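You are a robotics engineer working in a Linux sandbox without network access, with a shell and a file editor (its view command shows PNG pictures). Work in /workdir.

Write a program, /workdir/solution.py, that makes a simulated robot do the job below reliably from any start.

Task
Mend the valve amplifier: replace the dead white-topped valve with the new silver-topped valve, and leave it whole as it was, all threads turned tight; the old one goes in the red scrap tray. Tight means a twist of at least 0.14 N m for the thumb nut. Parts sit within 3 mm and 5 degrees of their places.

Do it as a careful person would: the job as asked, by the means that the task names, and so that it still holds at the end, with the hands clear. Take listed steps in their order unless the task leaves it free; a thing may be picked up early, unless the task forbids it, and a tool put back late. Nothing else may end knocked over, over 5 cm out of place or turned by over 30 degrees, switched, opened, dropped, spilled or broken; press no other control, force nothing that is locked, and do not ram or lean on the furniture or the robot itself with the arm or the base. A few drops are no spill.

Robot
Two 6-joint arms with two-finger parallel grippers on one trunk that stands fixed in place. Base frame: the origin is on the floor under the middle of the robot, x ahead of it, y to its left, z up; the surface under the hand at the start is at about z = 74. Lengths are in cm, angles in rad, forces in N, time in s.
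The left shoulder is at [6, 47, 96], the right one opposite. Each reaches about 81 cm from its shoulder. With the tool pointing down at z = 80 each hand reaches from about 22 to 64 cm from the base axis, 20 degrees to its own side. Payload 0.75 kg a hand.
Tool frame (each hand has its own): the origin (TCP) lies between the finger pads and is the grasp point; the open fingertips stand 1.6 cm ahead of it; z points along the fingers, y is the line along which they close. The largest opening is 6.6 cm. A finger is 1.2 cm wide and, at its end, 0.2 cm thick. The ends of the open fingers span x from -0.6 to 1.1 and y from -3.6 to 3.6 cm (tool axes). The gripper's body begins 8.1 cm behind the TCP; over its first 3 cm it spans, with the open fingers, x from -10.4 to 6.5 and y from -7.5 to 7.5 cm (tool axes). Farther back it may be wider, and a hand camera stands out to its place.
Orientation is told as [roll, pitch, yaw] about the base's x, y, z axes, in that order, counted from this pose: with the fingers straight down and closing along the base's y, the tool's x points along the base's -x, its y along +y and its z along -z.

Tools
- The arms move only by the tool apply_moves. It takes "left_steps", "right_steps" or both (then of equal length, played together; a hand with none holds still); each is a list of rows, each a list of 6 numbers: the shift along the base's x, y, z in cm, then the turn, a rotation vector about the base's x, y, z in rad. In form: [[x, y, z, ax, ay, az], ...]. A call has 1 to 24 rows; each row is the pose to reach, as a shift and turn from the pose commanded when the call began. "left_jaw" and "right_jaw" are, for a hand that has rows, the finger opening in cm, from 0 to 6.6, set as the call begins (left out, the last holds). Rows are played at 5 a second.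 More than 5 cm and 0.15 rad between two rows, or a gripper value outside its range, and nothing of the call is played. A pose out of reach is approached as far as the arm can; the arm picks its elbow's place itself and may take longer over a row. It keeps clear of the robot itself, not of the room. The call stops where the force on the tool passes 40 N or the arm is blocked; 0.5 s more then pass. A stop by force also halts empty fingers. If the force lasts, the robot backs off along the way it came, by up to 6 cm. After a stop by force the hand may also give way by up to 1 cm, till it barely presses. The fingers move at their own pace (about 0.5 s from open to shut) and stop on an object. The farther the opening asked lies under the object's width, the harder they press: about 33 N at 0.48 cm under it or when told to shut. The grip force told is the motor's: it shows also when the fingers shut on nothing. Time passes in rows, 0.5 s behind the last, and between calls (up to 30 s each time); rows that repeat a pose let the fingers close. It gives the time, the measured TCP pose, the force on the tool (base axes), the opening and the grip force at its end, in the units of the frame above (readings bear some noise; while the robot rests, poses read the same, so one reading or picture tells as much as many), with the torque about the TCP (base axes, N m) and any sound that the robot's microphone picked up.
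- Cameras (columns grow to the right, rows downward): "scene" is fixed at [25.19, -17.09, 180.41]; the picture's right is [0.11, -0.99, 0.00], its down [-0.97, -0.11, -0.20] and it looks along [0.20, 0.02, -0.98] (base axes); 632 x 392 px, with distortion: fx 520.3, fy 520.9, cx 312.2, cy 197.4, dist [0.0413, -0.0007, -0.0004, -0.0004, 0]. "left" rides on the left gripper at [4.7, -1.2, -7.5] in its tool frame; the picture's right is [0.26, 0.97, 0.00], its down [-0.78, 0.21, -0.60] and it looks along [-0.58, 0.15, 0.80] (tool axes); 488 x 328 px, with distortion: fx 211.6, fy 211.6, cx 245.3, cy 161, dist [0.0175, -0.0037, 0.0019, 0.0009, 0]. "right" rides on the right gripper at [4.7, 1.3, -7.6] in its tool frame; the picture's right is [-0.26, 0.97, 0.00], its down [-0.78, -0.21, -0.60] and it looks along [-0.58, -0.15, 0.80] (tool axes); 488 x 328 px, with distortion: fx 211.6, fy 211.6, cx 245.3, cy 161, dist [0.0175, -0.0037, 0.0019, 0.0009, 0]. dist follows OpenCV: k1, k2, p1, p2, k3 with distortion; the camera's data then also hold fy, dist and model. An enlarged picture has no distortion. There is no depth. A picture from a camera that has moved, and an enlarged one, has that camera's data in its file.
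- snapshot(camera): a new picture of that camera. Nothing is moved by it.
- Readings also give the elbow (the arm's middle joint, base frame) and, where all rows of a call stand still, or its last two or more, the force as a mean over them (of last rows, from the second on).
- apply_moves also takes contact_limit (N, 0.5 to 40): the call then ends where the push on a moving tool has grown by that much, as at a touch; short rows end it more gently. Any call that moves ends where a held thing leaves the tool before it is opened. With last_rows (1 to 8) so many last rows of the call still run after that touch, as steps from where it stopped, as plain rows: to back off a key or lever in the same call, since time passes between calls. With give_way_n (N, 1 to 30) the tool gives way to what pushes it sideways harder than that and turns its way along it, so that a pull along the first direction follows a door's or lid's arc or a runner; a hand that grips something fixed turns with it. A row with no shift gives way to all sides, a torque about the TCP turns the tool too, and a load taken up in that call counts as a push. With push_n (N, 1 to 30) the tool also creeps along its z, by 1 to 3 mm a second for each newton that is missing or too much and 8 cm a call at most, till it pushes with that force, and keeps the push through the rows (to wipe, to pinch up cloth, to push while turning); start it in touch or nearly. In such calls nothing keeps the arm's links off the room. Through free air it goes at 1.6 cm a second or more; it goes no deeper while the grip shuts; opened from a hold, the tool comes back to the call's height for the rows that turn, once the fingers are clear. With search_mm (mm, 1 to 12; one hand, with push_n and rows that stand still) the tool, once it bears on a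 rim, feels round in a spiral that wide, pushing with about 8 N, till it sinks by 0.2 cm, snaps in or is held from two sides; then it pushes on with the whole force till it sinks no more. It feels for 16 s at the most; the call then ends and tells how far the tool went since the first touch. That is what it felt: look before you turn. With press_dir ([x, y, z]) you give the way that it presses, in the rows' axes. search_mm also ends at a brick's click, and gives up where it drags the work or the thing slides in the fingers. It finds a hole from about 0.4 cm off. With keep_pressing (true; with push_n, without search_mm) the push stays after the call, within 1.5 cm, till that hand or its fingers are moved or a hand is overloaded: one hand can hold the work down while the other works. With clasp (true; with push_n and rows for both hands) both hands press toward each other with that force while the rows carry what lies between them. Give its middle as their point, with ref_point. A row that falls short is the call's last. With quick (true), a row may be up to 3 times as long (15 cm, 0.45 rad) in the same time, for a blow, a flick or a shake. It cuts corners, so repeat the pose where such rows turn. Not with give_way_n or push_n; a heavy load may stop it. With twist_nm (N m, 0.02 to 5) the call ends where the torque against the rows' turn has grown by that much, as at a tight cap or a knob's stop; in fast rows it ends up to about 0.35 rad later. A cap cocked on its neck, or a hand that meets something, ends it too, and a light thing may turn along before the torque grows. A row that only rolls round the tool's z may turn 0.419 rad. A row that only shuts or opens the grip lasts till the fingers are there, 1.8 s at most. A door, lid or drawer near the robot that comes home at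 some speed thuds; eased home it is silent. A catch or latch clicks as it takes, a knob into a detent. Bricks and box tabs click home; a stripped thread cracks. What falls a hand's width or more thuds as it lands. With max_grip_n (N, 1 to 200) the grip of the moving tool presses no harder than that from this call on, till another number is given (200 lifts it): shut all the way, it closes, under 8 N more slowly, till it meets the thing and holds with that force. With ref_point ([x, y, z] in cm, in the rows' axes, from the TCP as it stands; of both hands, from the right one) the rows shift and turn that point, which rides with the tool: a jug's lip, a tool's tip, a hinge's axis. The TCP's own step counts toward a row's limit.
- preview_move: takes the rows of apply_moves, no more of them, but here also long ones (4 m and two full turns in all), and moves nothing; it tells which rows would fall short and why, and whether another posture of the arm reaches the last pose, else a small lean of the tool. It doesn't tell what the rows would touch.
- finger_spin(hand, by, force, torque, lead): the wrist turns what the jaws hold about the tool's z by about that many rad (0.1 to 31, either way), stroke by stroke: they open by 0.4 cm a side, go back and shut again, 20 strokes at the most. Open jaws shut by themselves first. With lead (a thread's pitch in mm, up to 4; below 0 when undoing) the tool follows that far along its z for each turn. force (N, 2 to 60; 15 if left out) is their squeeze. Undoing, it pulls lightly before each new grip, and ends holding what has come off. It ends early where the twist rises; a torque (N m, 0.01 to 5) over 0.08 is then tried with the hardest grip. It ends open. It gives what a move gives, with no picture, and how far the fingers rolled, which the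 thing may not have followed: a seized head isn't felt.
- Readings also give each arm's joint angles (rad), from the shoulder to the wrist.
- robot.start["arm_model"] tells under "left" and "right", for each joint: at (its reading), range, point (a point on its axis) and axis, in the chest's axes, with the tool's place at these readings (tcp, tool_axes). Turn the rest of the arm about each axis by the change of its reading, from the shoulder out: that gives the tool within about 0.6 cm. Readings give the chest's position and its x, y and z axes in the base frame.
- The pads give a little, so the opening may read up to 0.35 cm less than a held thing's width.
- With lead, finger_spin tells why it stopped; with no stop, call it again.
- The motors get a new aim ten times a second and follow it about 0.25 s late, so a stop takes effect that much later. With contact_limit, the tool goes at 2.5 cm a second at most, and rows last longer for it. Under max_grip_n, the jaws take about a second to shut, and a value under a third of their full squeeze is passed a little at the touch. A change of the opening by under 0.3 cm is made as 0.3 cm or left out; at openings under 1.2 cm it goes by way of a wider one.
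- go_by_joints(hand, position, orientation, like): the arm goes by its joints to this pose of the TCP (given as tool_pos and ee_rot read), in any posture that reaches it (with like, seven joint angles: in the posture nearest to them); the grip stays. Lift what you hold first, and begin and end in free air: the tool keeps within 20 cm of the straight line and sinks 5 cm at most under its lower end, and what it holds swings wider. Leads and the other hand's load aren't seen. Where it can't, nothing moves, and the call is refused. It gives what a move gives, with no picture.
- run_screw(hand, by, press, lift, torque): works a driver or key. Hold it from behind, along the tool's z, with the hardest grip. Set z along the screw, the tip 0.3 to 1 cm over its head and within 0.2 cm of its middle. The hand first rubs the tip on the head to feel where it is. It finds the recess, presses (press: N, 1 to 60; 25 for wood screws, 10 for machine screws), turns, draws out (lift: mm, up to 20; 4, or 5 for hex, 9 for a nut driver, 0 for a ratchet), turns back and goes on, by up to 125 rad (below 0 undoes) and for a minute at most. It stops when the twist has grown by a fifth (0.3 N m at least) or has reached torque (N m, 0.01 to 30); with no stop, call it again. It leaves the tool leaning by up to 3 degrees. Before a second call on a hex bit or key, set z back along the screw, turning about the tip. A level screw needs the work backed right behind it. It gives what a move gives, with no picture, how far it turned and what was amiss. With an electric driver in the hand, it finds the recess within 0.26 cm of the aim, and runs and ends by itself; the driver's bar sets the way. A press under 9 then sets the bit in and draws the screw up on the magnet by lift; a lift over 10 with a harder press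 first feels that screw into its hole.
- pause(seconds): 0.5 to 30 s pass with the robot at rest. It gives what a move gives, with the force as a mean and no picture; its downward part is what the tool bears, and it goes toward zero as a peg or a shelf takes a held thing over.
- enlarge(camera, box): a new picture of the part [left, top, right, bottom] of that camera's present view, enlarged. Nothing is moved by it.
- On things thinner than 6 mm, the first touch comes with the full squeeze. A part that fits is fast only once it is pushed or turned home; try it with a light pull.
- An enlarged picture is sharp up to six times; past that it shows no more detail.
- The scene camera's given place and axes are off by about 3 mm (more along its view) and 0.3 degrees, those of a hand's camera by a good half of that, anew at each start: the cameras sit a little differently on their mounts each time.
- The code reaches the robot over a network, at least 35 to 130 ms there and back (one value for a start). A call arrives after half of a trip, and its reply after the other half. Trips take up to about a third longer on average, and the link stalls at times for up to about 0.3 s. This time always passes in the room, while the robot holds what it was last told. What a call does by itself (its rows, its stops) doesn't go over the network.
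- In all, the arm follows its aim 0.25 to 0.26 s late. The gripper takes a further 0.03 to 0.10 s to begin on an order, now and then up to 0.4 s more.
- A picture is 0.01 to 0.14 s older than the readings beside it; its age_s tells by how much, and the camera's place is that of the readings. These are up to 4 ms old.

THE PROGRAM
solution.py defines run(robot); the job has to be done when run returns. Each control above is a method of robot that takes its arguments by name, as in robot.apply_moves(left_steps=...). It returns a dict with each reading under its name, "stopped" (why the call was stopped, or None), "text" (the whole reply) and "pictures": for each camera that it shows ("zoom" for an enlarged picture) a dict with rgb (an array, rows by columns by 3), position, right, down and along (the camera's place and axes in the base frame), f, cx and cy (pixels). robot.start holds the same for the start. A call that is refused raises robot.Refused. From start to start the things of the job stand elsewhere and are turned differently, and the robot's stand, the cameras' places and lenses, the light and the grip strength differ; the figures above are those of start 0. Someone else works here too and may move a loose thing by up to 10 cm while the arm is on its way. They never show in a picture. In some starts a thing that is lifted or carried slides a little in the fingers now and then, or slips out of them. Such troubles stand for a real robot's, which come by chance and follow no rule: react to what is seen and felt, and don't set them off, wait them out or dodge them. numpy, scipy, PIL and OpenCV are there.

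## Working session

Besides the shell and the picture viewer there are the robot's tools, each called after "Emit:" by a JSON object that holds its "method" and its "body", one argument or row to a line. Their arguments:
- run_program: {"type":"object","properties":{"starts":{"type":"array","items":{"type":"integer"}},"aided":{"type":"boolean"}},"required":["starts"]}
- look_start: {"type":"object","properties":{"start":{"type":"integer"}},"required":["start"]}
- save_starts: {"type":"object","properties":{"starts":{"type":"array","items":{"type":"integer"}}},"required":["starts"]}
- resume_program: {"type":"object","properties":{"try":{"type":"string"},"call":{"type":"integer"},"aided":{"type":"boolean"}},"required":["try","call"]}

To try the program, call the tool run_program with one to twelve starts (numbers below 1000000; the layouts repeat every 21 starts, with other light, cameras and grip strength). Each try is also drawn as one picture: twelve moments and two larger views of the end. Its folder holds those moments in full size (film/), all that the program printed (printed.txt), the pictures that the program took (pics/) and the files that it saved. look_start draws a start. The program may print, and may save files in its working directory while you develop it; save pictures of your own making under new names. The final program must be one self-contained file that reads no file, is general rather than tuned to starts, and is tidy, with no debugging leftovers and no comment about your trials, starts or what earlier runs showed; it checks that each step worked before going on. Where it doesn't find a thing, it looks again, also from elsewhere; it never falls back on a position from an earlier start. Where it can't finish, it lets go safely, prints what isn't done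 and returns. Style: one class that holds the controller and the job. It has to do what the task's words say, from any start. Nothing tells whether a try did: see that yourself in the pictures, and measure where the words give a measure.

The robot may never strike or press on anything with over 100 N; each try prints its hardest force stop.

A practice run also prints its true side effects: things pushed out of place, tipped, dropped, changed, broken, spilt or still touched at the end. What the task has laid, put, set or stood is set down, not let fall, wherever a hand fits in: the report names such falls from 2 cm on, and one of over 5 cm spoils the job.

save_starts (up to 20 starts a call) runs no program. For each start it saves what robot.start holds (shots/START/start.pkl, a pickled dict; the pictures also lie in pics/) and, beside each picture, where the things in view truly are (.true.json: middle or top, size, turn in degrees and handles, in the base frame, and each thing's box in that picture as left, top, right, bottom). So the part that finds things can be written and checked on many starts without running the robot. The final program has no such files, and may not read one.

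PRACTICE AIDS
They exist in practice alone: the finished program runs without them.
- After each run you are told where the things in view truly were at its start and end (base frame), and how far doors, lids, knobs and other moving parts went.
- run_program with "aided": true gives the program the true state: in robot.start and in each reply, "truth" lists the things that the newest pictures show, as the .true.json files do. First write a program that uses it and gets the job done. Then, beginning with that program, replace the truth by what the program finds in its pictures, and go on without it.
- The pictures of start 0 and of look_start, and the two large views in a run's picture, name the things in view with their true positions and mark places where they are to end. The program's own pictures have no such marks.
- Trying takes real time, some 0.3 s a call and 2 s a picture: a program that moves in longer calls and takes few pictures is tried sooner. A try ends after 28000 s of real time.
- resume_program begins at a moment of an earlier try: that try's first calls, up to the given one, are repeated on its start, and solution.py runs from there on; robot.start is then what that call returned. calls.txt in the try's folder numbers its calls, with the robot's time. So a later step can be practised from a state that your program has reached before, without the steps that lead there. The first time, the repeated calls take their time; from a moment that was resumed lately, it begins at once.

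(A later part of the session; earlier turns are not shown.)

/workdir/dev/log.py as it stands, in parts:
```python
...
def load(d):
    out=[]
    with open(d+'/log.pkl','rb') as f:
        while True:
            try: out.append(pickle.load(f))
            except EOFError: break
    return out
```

```bash
cd /workdir && cat src/h_*.py; cat dev/harness.py dev/ed.py dev/mock.py dev/build.sh dev/sum.sh dev/around.sh dev/brief.sh
```

```text
    # ----------------------------------------------------------------------------------------------- job

    def survey(self):
        """Calibrate the cameras and find the amplifier, the block, the new valve and the tray."""
        for hand in self.left, self.right:
            self.stand_by(hand)
            self.calibrate(hand)
        self.find_amplifier(self.right)
        for name in 'block', 'new valve', 'tray':
            self.recall(self.things[name])

    def stand_valve(self):
        """Pick the new valve up slantwise and stand it in the block, where it can be taken from above."""
        valve, block = self.things['new valve'], self.things['block']
        self.recall(block)
        self.recall(valve)
        grips = [(3 * (slant - .95), grip_pose(3.3, 0, -slant) @ pose(-.2 * EZ)) for slant in (.95, 1.1, 1.25)]
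        goals = [(0, block.T @ pose(BLOCK_Z * EZ) @ turned(yaw)) for yaw in headings(24)]
        if self.plan(valve, grips, goals, [self.right]).cost > 3:
            self.lay_ready(valve, grips[0][1])
        hand, seat = self.fetch(valve, grips, goals, [self.right])
        in_block = inv(block.T) @ seat
        self.travel(hand, shifted(seat, 4 * EZ) @ inv(hand.grip))
        self.confirm(hand, block)
        seat = self.engage(hand, block.T @ in_block)
        self.glide(hand, shifted(seat, -.1 * EZ) @ inv(hand.grip), .3)
        self.release(hand, seat)

    def lay_ready(self, valve, slanted):
        """Lay a valve where the slanted grip is easy."""
        grips = [(abs(lean) + 3 * abs(roll), grip_pose(3.3, flip + roll, np.cos(flip) * (lean - np.pi / 2)) @ pose(-.3 * EZ))
                 for flip in (0, np.pi) for lean in (0, .25, -.25) for roll in (0, .25, -.25, .45, -.45)]
        scene = self.scene(without=valve)
        goals = [(cost + 2 * self.effort(self.right, T @ slanted, VALVE.opening, scene), T)
                 for cost, T in self.parking(valve, (-10, -28), headings(8))[:200]]
        if valve.T is not None and self.plan(valve, grips, goals, self.hands).cost == np.inf:
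            self.shove(valve, grips, scene)
        self.set_down(*self.fetch(valve, grips, goals))

    def shove(self, valve, grips, scene):
        """Push a valve that lies too near a wall for any grip along its length, toward the robot."""
        hand, way = self.use(self.right), -np.sign(valve.T[0, 2])
        paths = [[valve.T @ pose((way * along - .4) * EZ) @ grip for along in (-6.3, -1, 4.5)] for _, grip in grips]
        costs = [sum(self.effort(hand, T, 1.2, scene) for T in path) for path in paths]
        if min(costs) == np.inf:
            raise Trouble(f'the {valve.name} cannot be reached')
        start, _, end = paths[np.argmin(costs)]
        self.travel(hand, shifted(start, 5 * EZ), jaw=1.2)
        self.sight(hand)
        self.glide(hand, start)
        self.glide(hand, end, .6)
        self.rise(hand, 5)
        valve.T, valve.last = None, end[:3, 3]

    def grips(self, sort):
        """Ways to take an upright part from above."""
        yaws = (np.pi / 2, -np.pi / 2) if sort.folds == 2 else headings(8)
        leans = (0,) if sort is NUT else (0, .15, -.15, .3, -.3)
        return [(abs(lean), grip_pose(sort.hold, yaw, lean)) for yaw in yaws for lean in leans]

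    def park(self, name, spot):
        """Take a part off the amplifier and stand it on the table."""
        thing = self.things[name]
        self.set_down(*self.fetch(thing, self.grips(thing.sort), self.parking(thing, spot)))

    def wound(self, hand, T, grip, angle):
        """A round part's pose, turned so that the last joint reads an angle in a grip on it."""
        return T @ turned(hand.side * (self.solve(hand, T @ grip)[5] - angle))

    def stroke(self, hand, angle, jaw):
        """Set the fingers, then turn the last joint to an angle."""
        rest = self.eased(hand)
        self.play(hand, [rest] * 3 + [rest + ROLL * (angle - rest[5])], jaw)

    def spin(self, hand, nut, way):
        """Give a nut a full stroke: way is 1 to tighten and -1 to undo."""
        self.stroke(hand, way * hand.side * STROKE, 0)
        self.check_grip(hand, nut)
        nut.screwed += 2 * way * STROKE
        nut.T = shifted(nut.seat, LEAD * np.clip(THREAD - nut.screwed, 0, THREAD) * EZ)

    def regrip(self, hand, nut, angle):
        """Open the fingers, turn them back to an angle and centre them on a nut again."""
        self.stroke(hand, angle, NUT.opening)
        nut.T = self.wound(hand, nut.T, NUT_GRIP, angle)
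        self.trim(hand, nut.T @ NUT_GRIP, moved(inv(NUT_GRIP), NUT.middle), within=.008)

    def reach_nut(self, nut, way):
        """Put a hand round a nut on its stud, wound up for a stroke."""
        hand = self.use(self.choose(nut, self.grips(NUT), [(0, nut.T)]).hand)
        nut.T = self.wound(hand, nut.T, NUT_GRIP, -way * hand.side * STROKE)
        self.approach(hand, nut, NUT_GRIP)
        return hand

    def undo(self, name, spot):
        """Spin a thumb nut off its stud and stand it on the table."""
        nut = self.things[name]
        self.recall(nut)
        if nut.fitted:
            hand = self.reach_nut(nut, -1)
            for _ in range(12):
                self.spin(hand, nut, -1)
                if nut.screwed < -STROKE and self.comes_off(hand, nut):
                    break
                self.regrip(hand, nut, hand.side * STROKE)
            else:
                raise Trouble(f'the {name} does not come off')
        self.park(name, spot)

    def comes_off(self, hand, nut):
        """Pull lightly at a nut in the fingers, and keep it if it follows."""
        seat = nut.T = self.wound(hand, nut.T, NUT_GRIP, self.joints(hand)[5])
        self.grasp(hand, nut, NUT_GRIP)
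        for _ in range(2):
            self.rise(hand, 1.2, .3)
        nut.fitted = self.height_over(hand, seat) < .5
        if nut.fitted:
            hand.held, nut.T = None, seat
        return not nut.fitted

    def do_up(self, name):
        """Start a thumb nut on its stud and spin it down tight."""
        nut = self.things[name]
        self.recall(nut)
        if nut.fitted:
            hand = self.reach_nut(nut, 1)
        else:
            hand, _ = self.fetch(nut, self.grips(NUT), [(0, nut.seat @ turned(yaw)) for yaw in headings(8)])
            self.engage(hand, self.wound(hand, nut.seat, inv(hand.grip), -hand.side * STROKE))
            hand.held, nut.fitted, nut.screwed, nut.T = None, True, 0, shifted(nut.seat, LEAD * THREAD * EZ)
        for _ in range(10):
            if max(0, nut.screwed) + 3 * STROKE < THREAD:
                nut.screwed = max(0, nut.screwed)
                self.spin(hand, nut, 1)
            elif self.tighten(hand, nut):
                self.set_jaw(hand, NUT.opening)
                return self.rise(hand, 4)
            self.regrip(hand, nut, -hand.side * STROKE)
        raise Trouble(f'the {name} does not get tight')

    def tighten(self, hand, nut):
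        """Turn a nut on in small steps, for a stroke at the most, and tell whether it has got tight.

        The twist as read includes the wrist's friction. Weak fingers may slip before it is well over the least.
        """
        twists = [0] * 7
        self.set_jaw(hand, 0)
        self.check_grip(hand, nut)
        while hand.side * hand.command[5] < STROKE - .25:
            self.roll(hand, hand.side * (.09 if max(twists[-2:]) > .11 else .25))
            twists.append(-np.dot(self.now[hand.name + '_torque'], (self.bench() @ self.where(hand))[:3, 2]))
            if np.mean(twists[-2:]) > TIGHT + .11 or np.mean(twists[-7:]) > TIGHT + .03:
                return True
        return False

    def find_dead(self):
        """Tell the dead valve by its white top; a silver top mirrors the room and is mostly dark."""
        hand, valves = self.use(self.right), [self.things[side + ' valve'] for side in ('right', 'left')]
        for yaw in np.pi / 2, -np.pi / 2, 0:
            self.travel(hand, grip_pose(18, yaw, -.2), jaw=6.6)
            view = self.sight(hand)[0]
            tops = [moved(valve.T, square(.5, .1) + 7 * EZ) for valve in valves]
            if in_sight(view, np.vstack(tops), self.screens(hand)).all():
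                light = [np.percentile(colours(view, top).sum(1), 30) for top in tops]
                if max(light) > 1.5 * min(light):
                    self.dead = valves[int(np.argmax(light))]
                    self.things['new valve'].seat = self.dead.seat
                    return
        raise Trouble('the dead valve cannot be told from the good one')

    def scrap(self):
        """Pull the dead valve, pass it to the left hand, and lay it in the tray."""
        valve, tray = self.dead, self.things['tray']
        right, left = self.hands
        if left.held is not valve:
            middle = moved(inv(self.bench()), [34, 2, 92])
            goals = [(0, pose(middle) @ turned(yaw) @ VALVE.rest @ turned(roll))
                     for yaw in (-1.6, -2, -2.4) for roll in headings(8)]
            hand, goal = self.fetch(valve, self.grips(VALVE), goals, [right])
            self.travel(right, goal @ inv(right.grip))
            self.sight(right)
            T = self.where(right) @ right.grip
            valve.T, grip = T @ turned(np.arctan2(-T[2, 1], -T[2, 0])), grip_pose(1.2, 0, -1.8)
            self.approach(left, valve, grip, .6, .4)
            self.grasp(left, valve, grip)
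            self.set_jaw(right, 5)
            right.held = None
            self.glide(right, self.where(right) @ pose(-7 * EZ), 1.5)
            self.stand_by(right)
        lying = [pose([0, 0, .4]) @ turned(yaw) @ pose(-1.85 * EX) @ VALVE.rest for yaw in (np.pi / 2, -np.pi / 2)]
        self.recall(tray)
        self.travel(left, pose(tray.T[:3, 3] + 16 * EZ) @ grip_pose(0, -np.pi / 2))
        self.confirm(left, tray)
        self.set_down(*self.fetch(valve, [], [(0, tray.T @ T) for T in lying], [left]))

    def refit(self, name, force):
        """Take a part from the table and push it home on its seat."""
        thing = self.things[name]
        goals = [(0, thing.seat @ turned(yaw)) for yaw in headings(2 if thing.sort.folds == 2 else 8)]
        hand, seat = self.fetch(thing, self.grips(thing.sort), goals)
        seat = self.engage(hand, seat, feel=thing.sort is VALVE)
        self.push_home(hand, seat, force)
        thing.fitted = True
        self.release(hand, seat)

    def steps(self):
        return [('find the things', self.survey),
                ('stand the new valve up', self.stand_valve),
                ('undo the right nut', self.undo, 'right nut', (-12, -21)),
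                ('undo the left nut', self.undo, 'left nut', (-12, -16)),
                ('lift the cage off', self.park, 'cage', (-17, 2)),
                ('pull the right cap', self.park, 'right cap', (-17, -18)),
                ('pull the left cap', self.park, 'left cap', (-17, -23)),
                ('lift the retainer off', self.park, 'retainer', (-12, -33)),
                ('find the dead valve', self.find_dead),
                ('put the dead valve in the tray', self.scrap),
                ('plug the new valve in', self.refit, 'new valve', 20),
                ('put the retainer back', self.refit, 'retainer', 4),
                ('push the left cap on', self.refit, 'left cap', 20),
                ('push the right cap on', self.refit, 'right cap', 20),
                ('put the cage back', self.refit, 'cage', 4),
                ('tighten the right nut', self.do_up, 'right nut'),
                ('tighten the left nut', self.do_up, 'left nut')]

    def recover(self):
        """After a trouble, note what has left the fingers, and get the hands off the work."""
        self.cov[42:, 42:] += np.diag([.4, .4, 0, .015]) ** 2
        for hand in self.hands:
            if hand.held and abs(self.width(hand) - hand.held.sort.width) > .5:
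                hand.held.last, hand.held.fitted, hand.held = self.where(hand)[:3, 3], False, None
            with suppress(Trouble, self.robot.Refused):
                if not hand.held and self.width(hand) < 6:
                    self.set_jaw(hand, min(6.6, self.width(hand) + 1.2))
                if hand.adrift:
                    self.anchor(hand)
                if self.where(hand)[2, 3] < 18:
                    self.rise(hand, 3)

    def attempt(self, step, *arguments):
        """Do a step, and after a trouble take it up again from where things then are."""
        for _ in range(5):
            try:
                step(*arguments)
                return True
            except (Trouble, self.robot.Refused) as trouble:
                print(f'Trouble: {trouble}.')
                self.recover()
        return False

    def withdraw(self, hand):
        """Lay down what a hand still holds, and take the hand clear."""
        if hand.held:
            self.park(hand.held.name, (-14, -24))
        self.stand_by(hand)

    def mend(self):
        steps = self.steps()
        while steps and self.attempt(*steps[0][1:]):
            steps.pop(0)
        for hand in self.hands:
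            self.attempt(self.withdraw, hand)
        print('Not done: ' + ', '.join(step[0] for step in steps) + '.' if steps else 'The amplifier is mended.')


def run(robot):
    Mender(robot).mend()

# ================================================================ development harness
import pickle, time, sys, os
np.set_printoptions(precision=2, suppress=True, linewidth=200)
SORTS = {k.name: k for k in (NUT, CAP, CAGE, RETAINER, VALVE, BLOCK, TRAY, AMPLIFIER)}
class Logged:
    def __init__(s, robot):
        s.r = robot; s.start = robot.start; s.Refused = robot.Refused; s.f = open('log.pkl', 'wb'); s.n = 0; s.truth = None
        s.put('start', {}, robot.start)
    def put(s, name, k, r):
        r = dict(r); r.pop('pictures', None)
        pickle.dump((s.n, name, k, r), s.f); s.f.flush(); s.n += 1
    def note(s, **k):
        pickle.dump((s.n - 1, 'note', k, {}), s.f); s.f.flush()
    def __getattr__(s, name):
        def f(**k):
            r = getattr(s.r, name)(**k); s.put(name, k, r)
            if name == 'enlarge': s.truth = r.get('truth')
            if r.get('heard'): log('     heard:', r['heard'], 'call', s.n - 1)
            if r.get('stopped') or 'out of reach' in r['text']:
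                log('     STOPPED:', r['stopped'], [l for l in r['text'].split('\n') if not l.startswith(('left_', 'right_', 'chest'))])
            return r
        return f
def draw(view, items, colours=((0, 255, 0), (255, 0, 255), (0, 255, 255))):
    im = np.ascontiguousarray(view.rgb[:, :, ::-1]).copy()
    for (body, T, screens), c in zip(items, colours):
        for u in outline(body, T, view, screens).pixels: cv2.circle(im, (int(u[0] * 8), int(u[1] * 8)), 4, c, -1, cv2.LINE_AA, 3)
    return im
_make_view = make_view
def make_view(picture, T, cast):
    v = _make_view(picture, T, cast); v.rgb = picture['rgb']; return v
_print = print; LOG = []; STRICT = False
def log(*a):
    with open('log.txt', 'a') as f: _print(*a, file=f)
_recognise = recognise
def recognise(sort, view, screens, *a, **k):
    t = time.time(); f = _recognise(sort, view, screens, *a, **k)
    if hasattr(view, 'nv') and not hasattr(view, 'T0'):
        log(f'  v{view.nv} recognise {sort.name} {f.score:.2f}', *((f.T[:3, 3], f.T[:3, 2], f'n{f.support:.0f}') if f.score else ()), f'{time.time()-t:.1f}s')
        if f.score: cv2.imwrite(f's{view.nv:03d}.jpg', draw(view, [(sort.shape, f.T, screens)]))
    return f
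_tint = tint
def tint(view, points, colour):
    t = _tint(view, points, colour)
    if len(points) <= 121: log(f'  v{view.nv} tint {t.sum()/121:.2f} of {len(points)}')
    return t
class Dev(Mender):
    nv = 0; base = 0
    def say(self, *a): log(f'[{self.now["time"]:.0f}s c{self.robot.n - 1 + self.base}]', *a)
    def look(self, hand, focus=None, radius=None):
        v = super().look(hand, focus, radius); v.nv = self.nv; self.nv += 1; self.last = v
        cv2.imwrite(f'v{v.nv:03d}.png', v.rgb[:, :, ::-1])
        self.robot.note(nv=v.nv, view=hand.name, T=v.T, tool=self.where(hand), w=self.width(hand), f=v.f, c=v.c, cast=v.cast, bench=self.bench(), mount=hand.mount,
                        held=hand.held and hand.held.name, grip=hand.grip, things={n: (t.sort.name, t.T, t.fitted) for n, t in self.things.items()})
        return v
    def calibrate(self, hand):
        m = hand.mount; f = super().calibrate(hand); log('  mount', hand.name, f'{f.score:.2f}', hand.mount[:3, 3] - m[:3, 3]); return f
    def locate(self, hand, views, *a, **k):
        before = self.where(hand); t = time.time(); f = super().locate(hand, views, *a, **k); d = gap(inv(f.T) @ before, before)
        log(f'  v{views[0].nv} locate {hand.name[0]} {f.score:.2f} n{f.support:.0f} far {f.surprise*2:.1f}', d[:3], np.degrees(d[3:]).round(1), '' if f.good else 'BAD')
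        for v in views:
            self.robot.note(nv=v.nv, Tfit=v.T, score=f.score, good=f.good)
            cv2.imwrite(f'd{v.nv:03d}.jpg', draw(v, [(self.scene(), pose() if f.good else f.T, self.screens(hand))]))
        return f
    def spot(self, hand, thing, view, *a, **k):
        T = thing.T; f = super().spot(hand, thing, view, *a, **k); d = gap(f.T, T)
        log(f'  v{view.nv} spot {thing.name} {f.score:.2f} n{f.support:.0f}', f.T[:3, 3], 'by', d[:3], np.degrees(d[3:]).round(1), '' if f.good else 'BAD')
        cv2.imwrite(f'p{view.nv:03d}.jpg', draw(view, [(thing.sort.shape, f.T, self.screens(hand))]))
        return f
    def inspect(self, hand, views, *a, **k):
        f = super().inspect(hand, views, *a, **k); d = offset(inv(self.where(hand)) @ f.T @ inv(hand.taken), pose(), PAD)
        log(f'  v{views[-1].nv} inspect {hand.held.name} {f.score:.2f} n{f.support:.0f}', d[:3], np.degrees(d[3:]).round(1), '' if f.good else 'BAD')
        cv2.imwrite(f'i{views[-1].nv:03d}.jpg', draw(views[-1], [(hand.held.sort.shape, f.T, self.screens(hand, False)), (self.scene(), pose(), self.screens(hand))]))
        return f
    def force(self, hand): return np.array(self.now[hand.name + '_contact_force'])
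    def plan(self, thing, *a, **k):
        t = time.time(); p = super().plan(thing, *a, **k)
        self.say('plan', thing.name, f'{p.cost:.2f} {time.time()-t:.1f}s', *((p.hand.name, self.solve(p.hand, thing.T @ p.grip) if thing.T is not None else '', '->', p.goal[:3, 3], self.solve(p.hand, p.goal @ p.grip)) if p.cost < np.inf else ()))
        return p
    def trim(self, hand, goal, point=PAD, *a, **k):
        e = lambda: moved(self.where(hand), point) - moved(goal, point); a0 = e(); n = self.robot.n; super().trim(hand, goal, point, *a, **k)
        log('  trim', a0, '->', e(), np.degrees(gap(self.where(hand), goal)[3:]).round(1), self.robot.n - n, 'calls')
    def settle(self, hand, goal, point, *a, **k):
        super().settle(hand, goal, point, *a, **k); log('  settled', moved(self.where(hand), point) - moved(goal, point), self.force(hand))
    def grasp(self, hand, thing, *a, **k):
        try: return super().grasp(hand, thing, *a, **k)
        finally: self.say('grasp', thing.name, self.width(hand), self.force(hand))
    def height_over(self, hand, seat):
        m = hand.held.sort.mouth; j = moved(self.where(hand) @ hand.grip, m) - moved(seat, m); h = super().height_over(hand, seat)
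        self.say(f'height {hand.held.name} seen {h:.2f} joints', j, 'force', self.force(hand)); return h
    def release(self, hand, T):
        self.say('release', hand.held.name, 'off', gap(self.where(hand) @ hand.grip, T)[:3], 'force', self.force(hand)); return super().release(hand, T)
    def recover(self):
        import traceback; self.say('RECOVER', traceback.format_exc().strip().split('\n')[-1]); super().recover()
    def attempt(self, step, *a):
        if STRICT: step(*a); return True
        return super().attempt(step, *a)
    def go(self, first, last=99):
        for k, (label, step, *a) in list(enumerate(self.steps()))[first:last]:
            self.say(f'==== {k} {label}'); 
            if not self.attempt(step, *a): self.say('GAVE UP'); break
            self.save(str(k + 1))
        if last == 99:
            for hand in self.hands: self.attempt(self.withdraw, hand)
            self.say('END')
    def tighten(self, hand, nut):
        n = self.robot.n; self.twists = []; r = super().tighten(hand, nut); self.say('tighten', r, np.array(self.twists), self.width(hand), self.now[hand.name + '_gripper_force']); return r
    def roll(self, hand, *a, **k):
        super().roll(hand, *a, **k); self.twists.append(self.now[hand.name + '_torque'][2])
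    twists = []
    def play(self, hand, commands, jaw=None):
        q0, c0 = self.joints(hand), hand.command
        try: super().play(hand, commands, jaw)
        finally: self.robot.note(play=hand.name, q0=q0, c0=c0, q=self.joints(hand), c=hand.command, way=hand.way.copy(), rows=len(commands), jaw=jaw, held=hand.held and hand.held.name, by=[sys._getframe(i).f_code.co_name for i in (1, 2, 3)], t=self.now['time'])
    def seek_seated(self, hand, thing):
        r = super().seek_seated(hand, thing)
        if r: self.say('SEATED', thing.name, thing.T[:3, 3])
        return r
    def stroke(self, hand, angle, jaw, **k):
        r = super().stroke(hand, angle, jaw, **k)
        if jaw == 0: self.say('stroke', f'{self.joints(hand)[5]:.2f}', self.width(hand), self.now[hand.name + '_torque'][2], self.force(hand))
        return r
    def save(self, name):
        st = {k: v for k, v in self.__dict__.items() if k not in ('robot', 'last')}; st['now'] = {k: v for k, v in self.now.items() if k != 'pictures'}
        st['base'] = self.robot.n - 1 + self.base; pickle.dump(st, open(f'state_{name}.pkl', 'wb')); self.say('CHECKPOINT', name)
    @classmethod
    def resume(cls, robot, path):
        s = cls.__new__(cls); s.__dict__.update(pickle.load(open(path, 'rb'))); s.robot = robot
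        for t in s.things.values(): t.sort = SORTS[t.sort.name]
        return s
    def true(self, *words):
        for t in self.robot.truth or []:
            if any(w in t['name'] for w in words): log('     truth', t['name'], np.array(t['centre']) - self.bench()[:3, 3], t.get('yaw'), t.get('tilt'))
def sub(path,a,b,cnt=1):
    path='/workdir/'+path; s=open(path).read(); assert a in s,(path,a); open(path,'w').write(s.replace(a,b,cnt))
def cut(path,a,b,new):
    path='/workdir/'+path; s=open(path).read(); i=s.index(a); j=s.index(b,i) if b else len(s); open(path,'w').write(s[:i]+new+s[j:])
A,B,C,D,E,F,G,H=['src/'+n+'.py' for n in 'a_geometry b_shapes c_models d_vision e_control f_sensing g_handling h_job'.split()]
HAR='dev/harness.py'
import sys, pickle, json; sys.path.insert(0, '/workdir/dev')
from job import *
np.set_printoptions(precision=2, suppress=True, linewidth=200)
class R: Refused = KeyError
def mock(start):
    r = R(); r.start = pickle.load(open(f'/workdir/shots/{start}/start.pkl', 'rb')); m = Mender(r)
    t = json.load(open(f'/workdir/shots/{start}/pics/000_scene.true.json')); t = t if isinstance(t, list) else t['things']
    y0 = {0:-15,11:-15,13:-15,17:-15,18:-15,15:-15,19:-15,1:-10,7:-10,8:-10,9:-10}.get(start, -5)
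    m.state[42:44] = 50.7 if start in (15, 19) else 45.65, y0
    m.things['block'].T = pose([-.25, -22, 0]); m.things['tray'].T = pose([.3, 23.2, 0])
    return m
VALVES = {0:(46,-29.9,0),1:(33.6,-22.6,-119),2:(35,-31.5,102),3:(37.1,-30.9,-127),4:(54.2,-25.2,33),5:(58.5,-30.5,99),6:(61.4,-30.6,145),7:(54.4,-34.1,-67),8:(57.9,-35.2,28),9:(51.1,-30.2,-52),10:(53.1,-35.3,24),11:(57.2,-36.2,98),12:(32.3,1.4,-62),13:(53.4,-35.6,-55),14:(57.2,-26,-81),15:(56.6,-41.4,-109),16:(37.1,-33.7,-41),17:(54.9,-38.3,155),18:(30.9,-18.3,175),19:(35.5,-33.9,104)}
def lying(m, x, y, yaw):
    T = turned(np.radians(yaw)) @ VALVE.rest
    return shifted(T, (moved(inv(m.bench()), [x, y, 74]) - moved(T, 2.85 * EZ)) * [1, 1, 0])
def state(run, k):
    import devjob
    class U(pickle.Unpickler):
        def find_class(s, m, n): return super().find_class('devjob' if 'run_path' in m else m, n)
    m = Mender.__new__(Mender); m.__dict__.update(U(open(f'/workdir/runs/{run}/state_{k}.pkl', 'rb')).load()); m.robot = R()
    sorts = {k.name: k for k in (NUT, CAP, CAGE, RETAINER, VALVE, BLOCK, TRAY)}
    for t in m.things.values(): t.sort = sorts[t.sort.name]
    return m
#!/bin/bash
# build.sh [experiment file]: dev solution = sources + harness + experiment
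cd /workdir; cat src/[a-h]_*.py > dev/job.py; cat dev/job.py dev/harness.py > dev/devjob.py
if [ -n "$1" ]; then cat dev/devjob.py $1 > solution.py; python3 -m py_compile solution.py; fi
#!/bin/bash
# sum.sh PREFIX: one block per run with troubles
for d in /workdir/runs/$1*; do echo "## $(basename $d): $(grep -c . $d/log.txt) lines, last: $(grep -v CHECKP $d/log.txt | grep '^\[' | tail -1 | cut -c1-60)"
awk '/====/{step=$0; sub(/.*==== /,"",step)} /RECOVER|GAVE UP|tighten (True|False)|heard.*(thud|crack|clat|break|smash)|STOPPED/ && !/left the tool.*time:/ {print "   (" step ") " $0}' $d/log.txt | sed 's/  */ /g; s/<run_path>.//; s/Trouble: //; s/; the commanded pose.*//; s/stopped in row//; s/ arm was stopped//' | cut -c1-${2:-170} | head -${3:-14}; done
#!/bin/bash
# around.sh RUN [before] [after] [max]: log lines round each trouble
dev/brief.sh $1 | grep -v "was not found\|plan .* inf\|no good grip" | grep -B${2:-7} -A${3:-2} -m${4:-2} "RECOVER" | grep -v STOPPED | sed 's/<run_path>.Trouble: //' | cut -c1-135
#!/bin/bash
# brief.sh run [pattern]: log without the routine good fits
awk '!( ($2=="locate" && $NF!="BAD") || ($2=="recognise") || /CHECKPOINT/ )' /workdir/runs/$1/log.txt | sed 's/  */ /g; s/\[ /[/g; s/ \]/]/g' | cut -c1-150
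```

```bash
cd /workdir && cat dev/calls.py dev/log.py; ls runs | tail -14; for r in 034_start70 034_start73 034_start74 034_start71; do echo "## $r"; dev/brief.sh $r | sed -n '/==== 10/,/==== 11/p' | grep -v "inspect\|spot" | head -14; done
```

```text
import pickle,sys,numpy as np
np.set_printoptions(precision=3,suppress=True,linewidth=200)
run,a,b,h=sys.argv[1],int(sys.argv[2]),int(sys.argv[3]),sys.argv[4]
f=open(f'/workdir/runs/{run}/log.pkl','rb')
while True:
    try: n,name,k,r=pickle.load(f)
    except Exception: break
    if a<=n<=b and name in('apply_moves','go_by_joints'): print(n,name[0],len(k.get(h+'_steps',[])),k.get(h+'_jaw'),np.delete(r[h+'_joint angles'],2),r[h+'_tool_pos'],r[h+'_contact_force'],r[h+'_grip_width'],r[h+'_gripper_force'],r[h+'_torque'][2],r.get('heard') or '')
import pickle,time
class Logged:
    def __init__(s,robot):
        s.r=robot; s.start=robot.start; s.Refused=robot.Refused; s.f=open('log.pkl','wb'); s.n=0
        s.put('start',{},robot.start)
    def put(s,name,k,r):
        r=dict(r); r.pop('text',None) if name in('apply_moves',) and not r.get('stopped') and 0 else None
        if name!='start' and r.get('pictures'):
            r['pictures']={c:{a:b for a,b in p.items() if a!='rgb'} for c,p in r['pictures'].items()}
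        pickle.dump((s.n,name,k,r),s.f); s.f.flush(); s.n+=1
    def note(s,**k):
        pickle.dump((s.n-1,'note',k,{}),s.f); s.f.flush()
    def __getattr__(s,name):
        def f(**k):
            t=time.time(); r=getattr(s.r,name)(**k); r['wall']=(t,time.time()); s.put(name,k,r); return r
        return f
def load(d):
    out=[]
    with open(d+'/log.pkl','rb') as f:
        while True:
            try: out.append(pickle.load(f))
            except EOFError: break
    return out
032_start45
033_start45
034_start64
034_start65
034_start67
034_start68
034_start69
034_start70
034_start71
034_start72
034_start73
034_start74
034_start78
034_start82
## 034_start70
[481s c282] ==== 10 plug the new valve in
[481s c282] plan new valve 0.10 0.8s right [0.34 0.46 1.79 0.05 0.89 0.08] -> [0. -2.4 4.2] [0.7 0.73 1.22 0.05 1.19 -0.88]
 trim [0.04 0.12 0.63] -> [0.12 0.07 0.41] [-0.1 -0.3 0.4] 5 calls
 settled [-0.15 0.06 0.07] [-2.2 -0.4 2.4]
[499s c295] grasp new valve 2.71 [-3.5 -1.9 -0.1]
 trim [-0.09 -0.07 0.58] -> [0.04 0.09 0.4] [-0. 0. 0.1] 6 calls
 settled [-0.01 -0.03 -0.57] [1.7 1.7 3.6]
[530s c323] height new valve seen 0.69 joints [-0.19 -0.27 0.64] force [-4.3 -5.1 5.]
[535s c327] height new valve seen 0.67 joints [0.39 0.34 0.68] force [4.2 3.6 28.8]
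[537s c328] RECOVER <run_path>.Trouble: the new valve does not go home
[538s c329] plan new valve 0.31 0.1s right -> [0. -2.4 4.2] [0.75 0.82 1.06 -0.04 1.35 2.33]
 trim [-0.08 0.12 0.5] -> [0.06 0.07 0.35] [0.8 0.4 -0.1] 1 calls
 settled [0.05 -0.04 -0.17] [-0.5 0.9 9.6]
[556s c343] height new valve seen 0.51 joints [0.1 0.01 0.55] force [-5.6 -4.9 2.9]
## 034_start73
[479s c297] ==== 10 plug the new valve in
[479s c297] plan new valve 0.11 0.5s right [0.48 0.51 1.71 -0.02 0.9 -0.29] -> [0. -2.4 4.2] [0.8 0.87 0.95 -0.02 1.3 -0.77]
 trim [0.2 -0.16 0.58] -> [0.06 0.06 0.41] [0.2 0.1 -0.3] 4 calls
 settled [-0.04 0.01 0.16] [-2.4 -1.1 1.1]
[495s c309] grasp new valve 2.69 [-3.7 -1.7 0.6]
 trim [-0.02 0.05 0.53] -> [-0. -0.01 0.43] [-0.1 0.2 -0.] 7 calls
 settled [-0.06 -0.26 -0.13] [-7.4 -7.7 8.3]
[522s c336] height new valve seen 1.07 joints [-0.09 -0.12 0.99] force [5.2 6.6 11.2]
[526s c340] height new valve seen 1.16 joints [0.29 0.26 0.89] force [-3.1 -3.1 26.4]
[528s c341] RECOVER <run_path>.Trouble: the new valve does not go home
[530s c342] plan new valve 0.09 0.0s right -> [0. -2.4 4.2] [0.79 0.85 0.99 -0. 1.26 -0.79]
 trim [0.04 0.05 0.75] -> [0.13 0.14 0.81] [-0.2 -0.2 -0.1] 1 calls
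 settled [-0.1 -0.18 -1.13] [2.8 4.2 3.3]
[548s c362] height new valve seen 0.39 joints [-0.39 -0.52 0.2] force [4.7 1.8 10.5]
## 034_start74
[469s c277] ==== 10 plug the new valve in
[469s c277] plan new valve 0.09 0.3s right [0.26 0.43 1.85 -0.03 0.86 0.] -> [0. -2.4 4.2] [0.65 0.64 1.39 -0.03 1.11 -0.9]
 trim [0.04 0.06 0.58] -> [-0.01 0.05 0.44] [0.4 0.2 -0.5] 6 calls
 settled [-0.15 0.04 0.08] [-3.8 -0.8 1.5]
[487s c291] grasp new valve 2.65 [-4.6 -0.8 -0.9]
 trim [-0.02 0.08 0.6] -> [0.18 0.13 0.66] [0.1 -0.2 -0.1] 4 calls
 settled [-0.04 -0.03 -0.69] [3.5 1.3 3.6]
[515s c317] height new valve seen 0.73 joints [-0.3 -0.42 0.62] force [-0.9 -1.5 8.8]
[520s c321] height new valve seen 0.70 joints [0.48 0.28 0.78] force [0.4 1.4 31.1]
[522s c322] RECOVER <run_path>.Trouble: the new valve does not go home
[523s c323] plan new valve 0.30 0.1s right -> [0. -2.4 4.2] [0.7 0.71 1.27 -0.12 1.24 2.32]
 trim [-0.08 0.06 0.51] -> [-0.09 -0.16 0.34] [-0.6 0.2 0.3] 7 calls
 settled [0.08 -0.29 -0.21] [-6.6 -5.9 6.3]
 STOPPED: stopped in row 1 (right hand): the held thing left the tool; the commanded pose is now the measured one ['time: 547.5', "right joints allow 
## 034_start71
[477s c295] ==== 10 plug the new valve in
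[477s c295] plan new valve 0.10 0.5s right [0.35 0.47 1.78 0.02 0.9 0.2] -> [0. -2.4 4.2] [0.71 0.74 1.2 0.02 1.2 -0.77]
 trim [0.12 0.07 0.56] -> [0.12 0.07 0.56] [0.1 -0.1 0.] 0 calls
 settled [-0.04 0.01 0.01] [-0.6 -0.7 3.6]
[490s c303] grasp new valve 2.69 [-4.1 -0.8 0.]
 trim [-0.05 -0.03 0.31] -> [0.06 0.05 0.39] [-0.2 -0.2 0.3] 5 calls
 settled [-0.08 0.07 -0.36] [-8.3 -7.5 6.8]
[518s c329] height new valve seen 0.62 joints [0. -0.05 0.45] force [1.6 1.3 5.6]
 heard: snap call 332
[523s c333] height new valve seen 0.17 joints [0.08 -0.03 0.13] force [-8.5 -7.4 21.4]
[525s c334] release new valve off [0.01 -0.02 0.15] force [8.7 6.9 3.8]
[528s c338] ==== 11 put the retainer back
```

```bash
cd /workdir && python3 dev/calls.py 034_start70 310 328 right; echo; python3 dev/calls.py 034_start73 326 341 right; echo; python3 dev/calls.py 034_start74 306 322 right; echo;  python3 dev/calls.py 034_start71 320 334 right; for r in runs/034*; do dev/brief.sh $(basename $r) | sed -n '/==== 10/,/==== 11/p' | grep "height\|heard" | head -4 | sed 's/new valve seen//; s/\[[0-9]*s c[0-9]*\] height//' | tr '\n' '|'; echo; done
```

```text
310 a 3 None [ 0.702  0.702  1.189  0.045  1.248 -0.874] [45.51, -12.47, 85.65] [1.7, 1.2, 3.8] 2.71 32.7 0.0 
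311 a 1 None [ 0.702  0.71   1.189  0.042  1.248 -0.874] [45.5, -12.59, 85.23] [-5.0, -4.7, 1.5] 2.71 33.0 -0.03 
312 a 1 None [ 0.702  0.71   1.189  0.045  1.243 -0.878] [45.52, -12.47, 85.23] [-6.3, -5.3, 1.1] 2.71 33.4 0.03 
313 a 5 None [ 0.7    0.728  1.19   0.047  1.234 -0.876] [45.54, -12.55, 84.26] [1.7, 1.7, 3.6] 2.71 33.0 -0.05 
314 a 1 None [ 0.7    0.733  1.187  0.047  1.236 -0.808] [45.53, -12.55, 84.1] [-2.5, -2.5, 1.2] 2.71 33.0 0.2 
315 a 1 None [ 0.702  0.733  1.187  0.042  1.239 -0.714] [45.46, -12.61, 84.09] [-8.7, -7.3, 2.8] 2.67 33.1 0.4 
316 a 1 None [ 0.702  0.733  1.187  0.044  1.243 -0.627] [45.44, -12.63, 84.09] [-1.8, -2.2, 3.9] 2.67 32.9 0.46 
317 a 1 None [ 0.702  0.733  1.187  0.042  1.241 -0.545] [45.44, -12.59, 84.08] [-6.5, -6.1, 2.6] 2.65 32.9 0.65 
318 a 1 None [ 0.702  0.733  1.187  0.044  1.241 -0.456] [45.43, -12.6, 84.08] [-5.2, -4.9, 4.3] 2.67 32.8 0.76 
319 a 1 None [ 0.702  0.735  1.185  0.045  1.244 -0.323] [45.4, -12.63, 84.08] [-6.1, -5.0, 5.5] 2.67 32.4 0.44 
320 a 1 None [ 0.702  0.735  1.185  0.044  1.248 -0.223] [45.34, -12.63, 84.09] [-5.7, -4.9, 4.1] 2.6 33.2 0.44 
321 a 1 None [ 0.702  0.735  1.185  0.044  1.25  -0.136] [45.31, -12.64, 84.09] [-7.5, -7.8, 5.4] 2.6 33.2 0.55 
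322 a 1 None [ 0.703  0.735  1.185  0.044  1.25  -0.052] [45.29, -12.64, 84.09] [-4.3, -5.1, 5.0] 2.55 33.3 0.72 
324 a 4 None [ 0.702  0.7    1.25   0.047  1.168 -0.061] [45.33, -12.59, 84.05] [6.3, 6.9, 18.8] 2.53 33.2 0.13 
325 a 4 None [ 0.702  0.698  1.255  0.047  1.162 -0.063] [45.33, -12.58, 84.04] [3.8, 2.4, 24.4] 2.53 32.8 0.21 
326 a 4 None [ 0.702  0.696  1.258  0.047  1.157 -0.065] [45.32, -12.59, 83.99] [4.2, 3.6, 28.8] 2.53 32.9 0.21 
328 a 4 None [ 0.707  0.627  1.389  0.038  0.99  -0.143] [45.3, -12.58, 84.14] [22.4, 18.4, -0.4] 2.48 32.9 0.91 

326 a 1 None [ 0.792  0.86   0.906 -0.016  1.37  -0.78 ] [45.69, -7.23, 85.22] [-4.7, -4.4, 0.8] 2.69 33.0 -0.02 
327 a 5 None [ 0.791  0.869  0.908 -0.019  1.37  -0.78 ] [45.67, -7.42, 84.73] [-7.4, -7.7, 8.3] 2.69 33.0 -0.03 
328 a 1 None [ 0.791  0.869  0.906 -0.019  1.37  -0.688] [45.69, -7.4, 84.73] [-10.7, -11.0, 7.4] 2.69 32.9 0.09 
329 a 1 None [ 0.791  0.871  0.904 -0.019  1.372 -0.588] [45.7, -7.4, 84.73] [-4.7, -4.0, 7.2] 2.69 33.6 0.04 
330 a 1 None [ 0.791  0.871  0.904 -0.019  1.372 -0.489] [45.7, -7.4, 84.73] [-5.2, -5.1, 7.6] 2.69 32.3 0.0 
331 a 1 None [ 0.791  0.871  0.904 -0.019  1.372 -0.389] [45.7, -7.39, 84.73] [3.6, 3.1, 10.1] 2.69 33.0 0.03 
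332 a 1 None [ 0.794  0.876  0.902 -0.017  1.372 -0.279] [45.51, -7.23, 84.5] [-6.9, -7.1, 4.8] 2.69 33.0 -0.03 
333 a 1 None [ 0.794  0.876  0.902 -0.017  1.372 -0.187] [45.53, -7.21, 84.45] [-7.6, -5.5, 4.9] 2.69 33.0 0.02 
334 a 1 None [ 0.794  0.878  0.902 -0.016  1.372 -0.08 ] [45.5, -7.22, 84.39] [-5.8, -5.2, 5.1] 2.69 32.4 0.03 
335 a 2 None [ 0.794  0.878  0.902 -0.016  1.368 -0.079] [45.51, -7.19, 84.35] [5.2, 6.6, 11.2] 2.69 32.5 -0.06 
337 a 4 None [ 0.794  0.876  0.908 -0.016  1.353 -0.061] [45.66, -7.08, 84.27] [6.2, 6.7, 20.8] 2.69 32.9 -0.17 
338 a 4 None [ 0.794  0.878  0.906 -0.016  1.349 -0.056] [45.72, -7.01, 84.21] [5.1, 7.3, 24.6] 2.69 33.1 -0.25 
339 a 4 None [ 0.794  0.876  0.911 -0.017  1.342 -0.049] [45.74, -7.01, 84.18] [-3.1, -3.1, 26.4] 2.69 33.0 -0.3 
341 a 4 None [ 0.796  0.84   0.979 -0.019  1.281 -0.052] [45.59, -7.12, 84.24] [8.5, 11.3, 3.0] 2.69 33.0 -0.17 

306 a 1 None [ 0.653  0.623  1.347 -0.04   1.185 -0.901] [45.92, -17.41, 85.24] [2.9, 1.4, 3.2] 2.65 33.6 0.02 
307 a 6 None [ 0.654  0.649  1.349 -0.042  1.175 -0.899] [45.79, -17.49, 83.86] [3.5, 1.3, 3.6] 2.65 33.3 -0.02 
308 a 1 None [ 0.654  0.651  1.349 -0.042  1.175 -0.86 ] [45.8, -17.5, 83.82] [-3.8, -4.7, 3.9] 2.65 33.5 0.53 
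309 a 1 None [ 0.654  0.651  1.347 -0.044  1.178 -0.787] [45.77, -17.48, 83.82] [-3.5, -6.0, 2.1] 2.67 33.1 0.73 
310 a 1 None [ 0.654  0.653  1.347 -0.045  1.18  -0.674] [45.77, -17.54, 83.81] [2.0, -0.1, 6.0] 2.69 32.9 0.65 
311 a 1 None [ 0.654  0.653  1.347 -0.045  1.182 -0.548] [45.72, -17.59, 83.81] [3.2, 1.2, 7.7] 2.69 33.0 0.48 
312 a 1 None [ 0.654  0.653  1.347 -0.044  1.187 -0.456] [45.65, -17.65, 83.82] [-2.1, -2.7, 6.8] 2.62 33.3 0.51 
313 a 1 None [ 0.654  0.651  1.349 -0.044  1.187 -0.37 ] [45.62, -17.65, 83.81] [1.7, 0.0, 8.2] 2.62 32.9 0.62 
314 a 1 None [ 0.654  0.651  1.351 -0.044  1.187 -0.248] [45.55, -17.66, 83.75] [1.4, -0.3, 8.1] 2.55 32.4 0.37 
315 a 1 None [ 0.654  0.651  1.351 -0.04   1.189 -0.141] [45.46, -17.61, 83.74] [-3.3, -1.8, 8.6] 2.44 33.5 0.39 
316 a 1 None [ 0.654  0.651  1.351 -0.04   1.19  -0.082] [45.43, -17.64, 83.75] [-0.9, -1.5, 8.8] 2.39 33.1 0.69 
318 a 4 None [ 0.656  0.611  1.426 -0.044  1.089 -0.112] [45.47, -17.58, 83.75] [8.4, 7.2, 21.5] 2.37 33.1 0.18 
319 a 4 None [ 0.654  0.607  1.431 -0.042  1.082 -0.115] [45.47, -17.58, 83.75] [10.4, 7.9, 27.0] 2.37 33.1 0.16 
320 a 4 None [ 0.654  0.607  1.431 -0.042  1.082 -0.117] [45.48, -17.57, 83.75] [0.4, 1.4, 31.1] 2.37 33.4 0.26 
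322 a 4 None [ 0.658  0.55   1.536 -0.042  0.937 -0.188] [45.38, -17.46, 83.86] [18.7, 14.1, 3.2] 2.42 32.7 0.68 

320 a 5 None [ 0.709  0.738  1.166  0.017  1.257 -0.773] [45.72, -12.55, 84.41] [-8.3, -7.5, 6.8] 2.69 32.8 0.02 
321 a 1 None [ 0.709  0.738  1.164  0.017  1.258 -0.709] [45.72, -12.55, 84.45] [-3.8, -2.8, 11.1] 2.69 33.3 0.26 
322 a 1 None [ 0.709  0.737  1.164  0.017  1.258 -0.585] [45.73, -12.52, 84.52] [-1.6, -0.4, 9.2] 2.69 32.7 0.06 
323 a 1 None [ 0.709  0.737  1.164  0.019  1.258 -0.487] [45.73, -12.52, 84.52] [-1.4, -1.0, 8.7] 2.69 32.6 0.1 
324 a 1 None [ 0.709  0.737  1.164  0.019  1.258 -0.386] [45.74, -12.51, 84.52] [-2.6, -2.2, 9.3] 2.69 32.2 0.07 
325 a 1 None [ 0.707  0.738  1.164  0.019  1.258 -0.279] [45.75, -12.54, 84.45] [-1.5, -0.9, 7.2] 2.69 32.7 0.03 
326 a 1 None [ 0.707  0.742  1.164  0.021  1.257 -0.176] [45.75, -12.53, 84.28] [-2.8, -2.3, 5.8] 2.69 33.1 -0.03 
327 a 1 None [ 0.707  0.747  1.164  0.021  1.255 -0.082] [45.73, -12.56, 84.02] [-2.6, -0.8, 3.4] 2.69 32.7 0.06 
328 a 2 None [ 0.707  0.749  1.166  0.021  1.251 -0.082] [45.68, -12.56, 83.87] [1.6, 1.3, 5.6] 2.69 32.9 0.11 
330 a 4 None [ 0.707  0.754  1.168  0.019  1.243 -0.086] [45.73, -12.53, 83.5] [0.2, 0.1, 16.6] 2.69 32.3 0.04 
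331 a 4 None [ 0.709  0.75   1.176  0.021  1.229 -0.086] [45.79, -12.47, 83.47] [3.1, 3.5, 21.4] 2.69 32.9 0.0 
332 a 4 None [ 0.707  0.747  1.185  0.019  1.223 -0.082] [45.72, -12.58, 83.37] [-8.5, -7.4, 21.4] 2.69 32.5 -0.01 snap
334 a 4 None [ 0.707  0.747  1.185  0.021  1.223 -0.086] [45.71, -12.6, 83.38] [8.7, 6.9, 3.8] 2.66 31.7 -0.02 
  0.86 joints [-0.15 -0.15 0.83] force [-3.5 -3.5 1.7]| heard: snap call 327|  0.08 joints [0.01 0.07 -0.04] force [5.5 5.7 25.8]|
  0.76 joints [-0.29 -0.33 0.84] force [-7.5 -8.4 2.9]|  0.06 joints [0.17 -0.05 0.04] force [9.7 10.3 17.]|

  0.56 joints [-0.01 -0.05 0.51] force [4.5 5.2 5.6]| heard: snap call 317|  0.12 joints [-0.01 -0. 0.09] force [-7.3 -7.5 22.5]|

  0.69 joints [-0.19 -0.27 0.64] force [-4.3 -5.1 5.]|  0.67 joints [0.39 0.34 0.68] force [4.2 3.6 28.8]|  0.51 joints [0.1 0.01 0.55] force [-5.6 -4.9 2.9]| heard: snap call 346|
  0.62 joints [0. -0.05 0.45] force [1.6 1.3 5.6]| heard: snap call 332|  0.17 joints [0.08 -0.03 0.13] force [-8.5 -7.4 21.4]|
  1.54 joints [0.3 0.3 1.57] force [-4.2 -3. 9.7]|  0.71 joints [-0.15 -0.25 0.73] force [-6.9 -6.5 1.9]| heard: snap call 324|  -0.07 joints [0.24 -0.04 0.11] force [2.6 2.1 26.7]|
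  1.07 joints [-0.09 -0.12 0.99] force [5.2 6.6 11.2]|  1.16 joints [0.29 0.26 0.89] force [-3.1 -3.1 26.4]|  0.39 joints [-0.39 -0.52 0.2] force [4.7 1.8 10.5]|  0.53 joints [0.42 0.26 0.35] force [3.9 1.8 24.2]|
  0.73 joints [-0.3 -0.42 0.62] force [-0.9 -1.5 8.8]|  0.70 joints [0.48 0.28 0.78] force [0.4 1.4 31.1]|  0.65 joints [-0.14 -0.04 0.51] force [-2.4 -3.1 4.2]| heard: snap call 387|
  0.41 joints [0.08 0.02 0.4] force [-6.6 -5.6 5.2]| heard: snap call 313|  0.09 joints [0.12 -0.01 0.01] force [-0.3 -0.1 21.5]|
  0.35 joints [-0.29 -0.25 0.45] force [-5.8 -4.6 2.]|  0.13 joints [-0.07 -0.08 0.01] force [-2.3 -2.9 20.5]| heard: snap call 323|
```

```bash
cd /workdir && python3 - <<'E'
import pickle
s=pickle.load(open('shots/0/start.pkl','rb'))
for j in s['arm_model']['right']['joints'] if 'joints' in s['arm_model']['right'] else s['arm_model']['right'].items(): print(j)
E
cat /tmp/full.py; grep -h "settled\|release" runs/034_start{65,68,82}/log.txt | sed 's/  */ /g' | awk '{print}' | grep release | cut -c1-110 | head -48
```

```text
('at', [0.66637, -0.02827, 0.0, 1.39469, 0.00017, 1.79001, 0.6641])
('range', [[-3.05433, 3.05433], [-1.81514, 1.22173], [0.0, 0.0], [0.03491, 3.10669], [-3.05433, 3.05433], [-1.8326, 2.19911], [-3.05433, 3.05433]])
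('point', [[6.0, -47.0, -4.8], [6.0, -47.0, 0.0], [6.0, -47.0, 0.0], [10.01, -43.84, 30.16], [25.41, -31.74, 34.21], [33.11, -25.68, 36.24], [32.98, -25.78, 25.77]])
('axis', [[0.0, 0.0, 1.0], [-0.6182, 0.7861, 0.0], [0.0, 0.0, 0.0], [-0.6182, 0.7861, 0.0], [0.7697, 0.6053, 0.2029], [-0.6182, 0.786, 0.0002], [-0.0118, -0.0091, -0.9999]])
('slides', [False, False, False, False, False, False, False])
('tcp', [32.88, -25.86, 16.27])
('tool_axes', [[-0.9999, -0.0014, 0.011], [-0.0015, 1.0, -0.009], [-0.011, -0.0091, -0.9999]])
def run(robot):
    s = Dev(Logged(robot)); s.go(0)
[64s c53] release new valve off [-0.14 0.01 -0.01] force [-11.3 -1.6 10.1]
[174s c98] release right nut off [ 0.02 -0.03 0.13] force [-3.5 -3.6 9. ]
[324s c171] release left nut off [-0.02 0.08 -0.01] force [-5.5 4.7 7.5]
[355s c193] release cage off [-0.08 0.07 0.08] force [-4.9 -9.2 5.4]
[380s c214] release right cap off [-0.08 -0.05 0.01] force [-1.5 -3.2 15.9]
[414s c239] release left cap off [ 0.12 -0.11 -0.05] force [-1.2 -2.6 10.9]
[439s c257] release retainer off [0.1 0.05 0.51] force [-8.2 -2.2 39.3]
[502s c303] release right valve off [ 0.08 -0.03 -0.06] force [-0.2 0.2 5.7]
[555s c350] release new valve off [ 0. -0.12 0.04] force [12.4 13.4 -0.4]
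[633s c419] release retainer off [-0.02 -0.08 0.25] force [-6.1 -7.7 -4.5]
[687s c463] release left cap off [-0.1 0.03 -0.09] force [ 0.6 -0.4 -2.1]
[733s c501] release right cap off [ 0.07 0.05 -0.16] force [-13. -11.7 -11.8]
[785s c548] release cage off [0.17 0.06 0.05] force [12.9 9.8 4.4]
[45s c34] release new valve off [-0.05 -0.11 0.18] force [-3.5 -1.5 13.4]
[81s c68] release new valve off [-0.15 0.05 0.06] force [-7.3 -2.5 10.2]
[186s c106] release right nut off [-0.08 -0.05 0.08] force [-2.1 -1.6 11.2]
[306s c160] release left nut off [-0.02 0.01 -0.09] force [ 1.8 -1.6 3.5]
[332s c178] release cage off [-0.11 -0.2 0.11] force [-4. -6.9 7.8]
[353s c195] release right cap off [-0.05 -0.08 0.01] force [-2. 0.6 13.4]
[389s c222] release left cap off [-0.05 -0.11 0.11] force [-0.2 -0.6 12.2]
[415s c241] release retainer off [ 0.07 -0.03 0.46] force [-3.8 -2.3 31.6]
[477s c283] release right valve off [ 0.09 -0.02 0.02] force [ 1.3 -0.5 5.3]
[519s c319] release new valve off [-0.01 -0.03 0.13] force [6.1 6.3 1.4]
[559s c351] release retainer off [ 0.08 -0.14 0.15] force [-3.8 -2.8 0.5]
[601s c385] release left cap off [-0.03 -0.01 -0.06] force [4.9 2.9 2.4]
[640s c419] release right cap off [ 0.03 0.05 -0.19] force [-3.1 -1.9 -3.2]
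[689s c469] release cage off [ 0.04 -0.05 0.02] force [-6.8 -7. -3.6]
[69s c56] release new valve off [-0.08 0.22 0.05] force [ 4.4 -0.2 7.5]
[172s c93] release right nut off [-0.19 -0.01 -0.13] force [-6.2 -1.9 5.6]
[298s c152] release left nut off [ 0.15 0.14 -0.01] force [2.4 2.2 1.6]
[328s c173] release cage off [-0.06 -0.06 0.02] force [1.8 1.6 8. ]
[350s c191] release right cap off [-0.16 -0.05 -0.08] force [-0.1 -1.1 6.3]
[380s c211] release left cap off [-0.04 -0.03 -0.07] force [1.2 0.2 4.8]
[413s c236] release retainer off [0.07 0.1 0.05] force [1.5 0.1 5.6]
[469s c276] release right valve off [-0.13 0.11 -0.19] force [-6.2 5.1 5.2]
[524s c323] release new valve off [-0.09 -0.12 0.02] force [-3.9 -3.3 -4.5]
[605s c390] release retainer off [-0.01 0.05 -0.02] force [ 2.1 1.8 -0.9]
[648s c422] release left cap off [-0.06 -0.07 -0.24] force [-0.1 1.3 -0.2]
[687s c455] release right cap off [ 0.02 0.04 -0.07] force [ 6.7 3.7 -0.5]
[728s c493] release cage off [ 0.04 -0.03 0.01] force [6.6 3.9 0.9]
```

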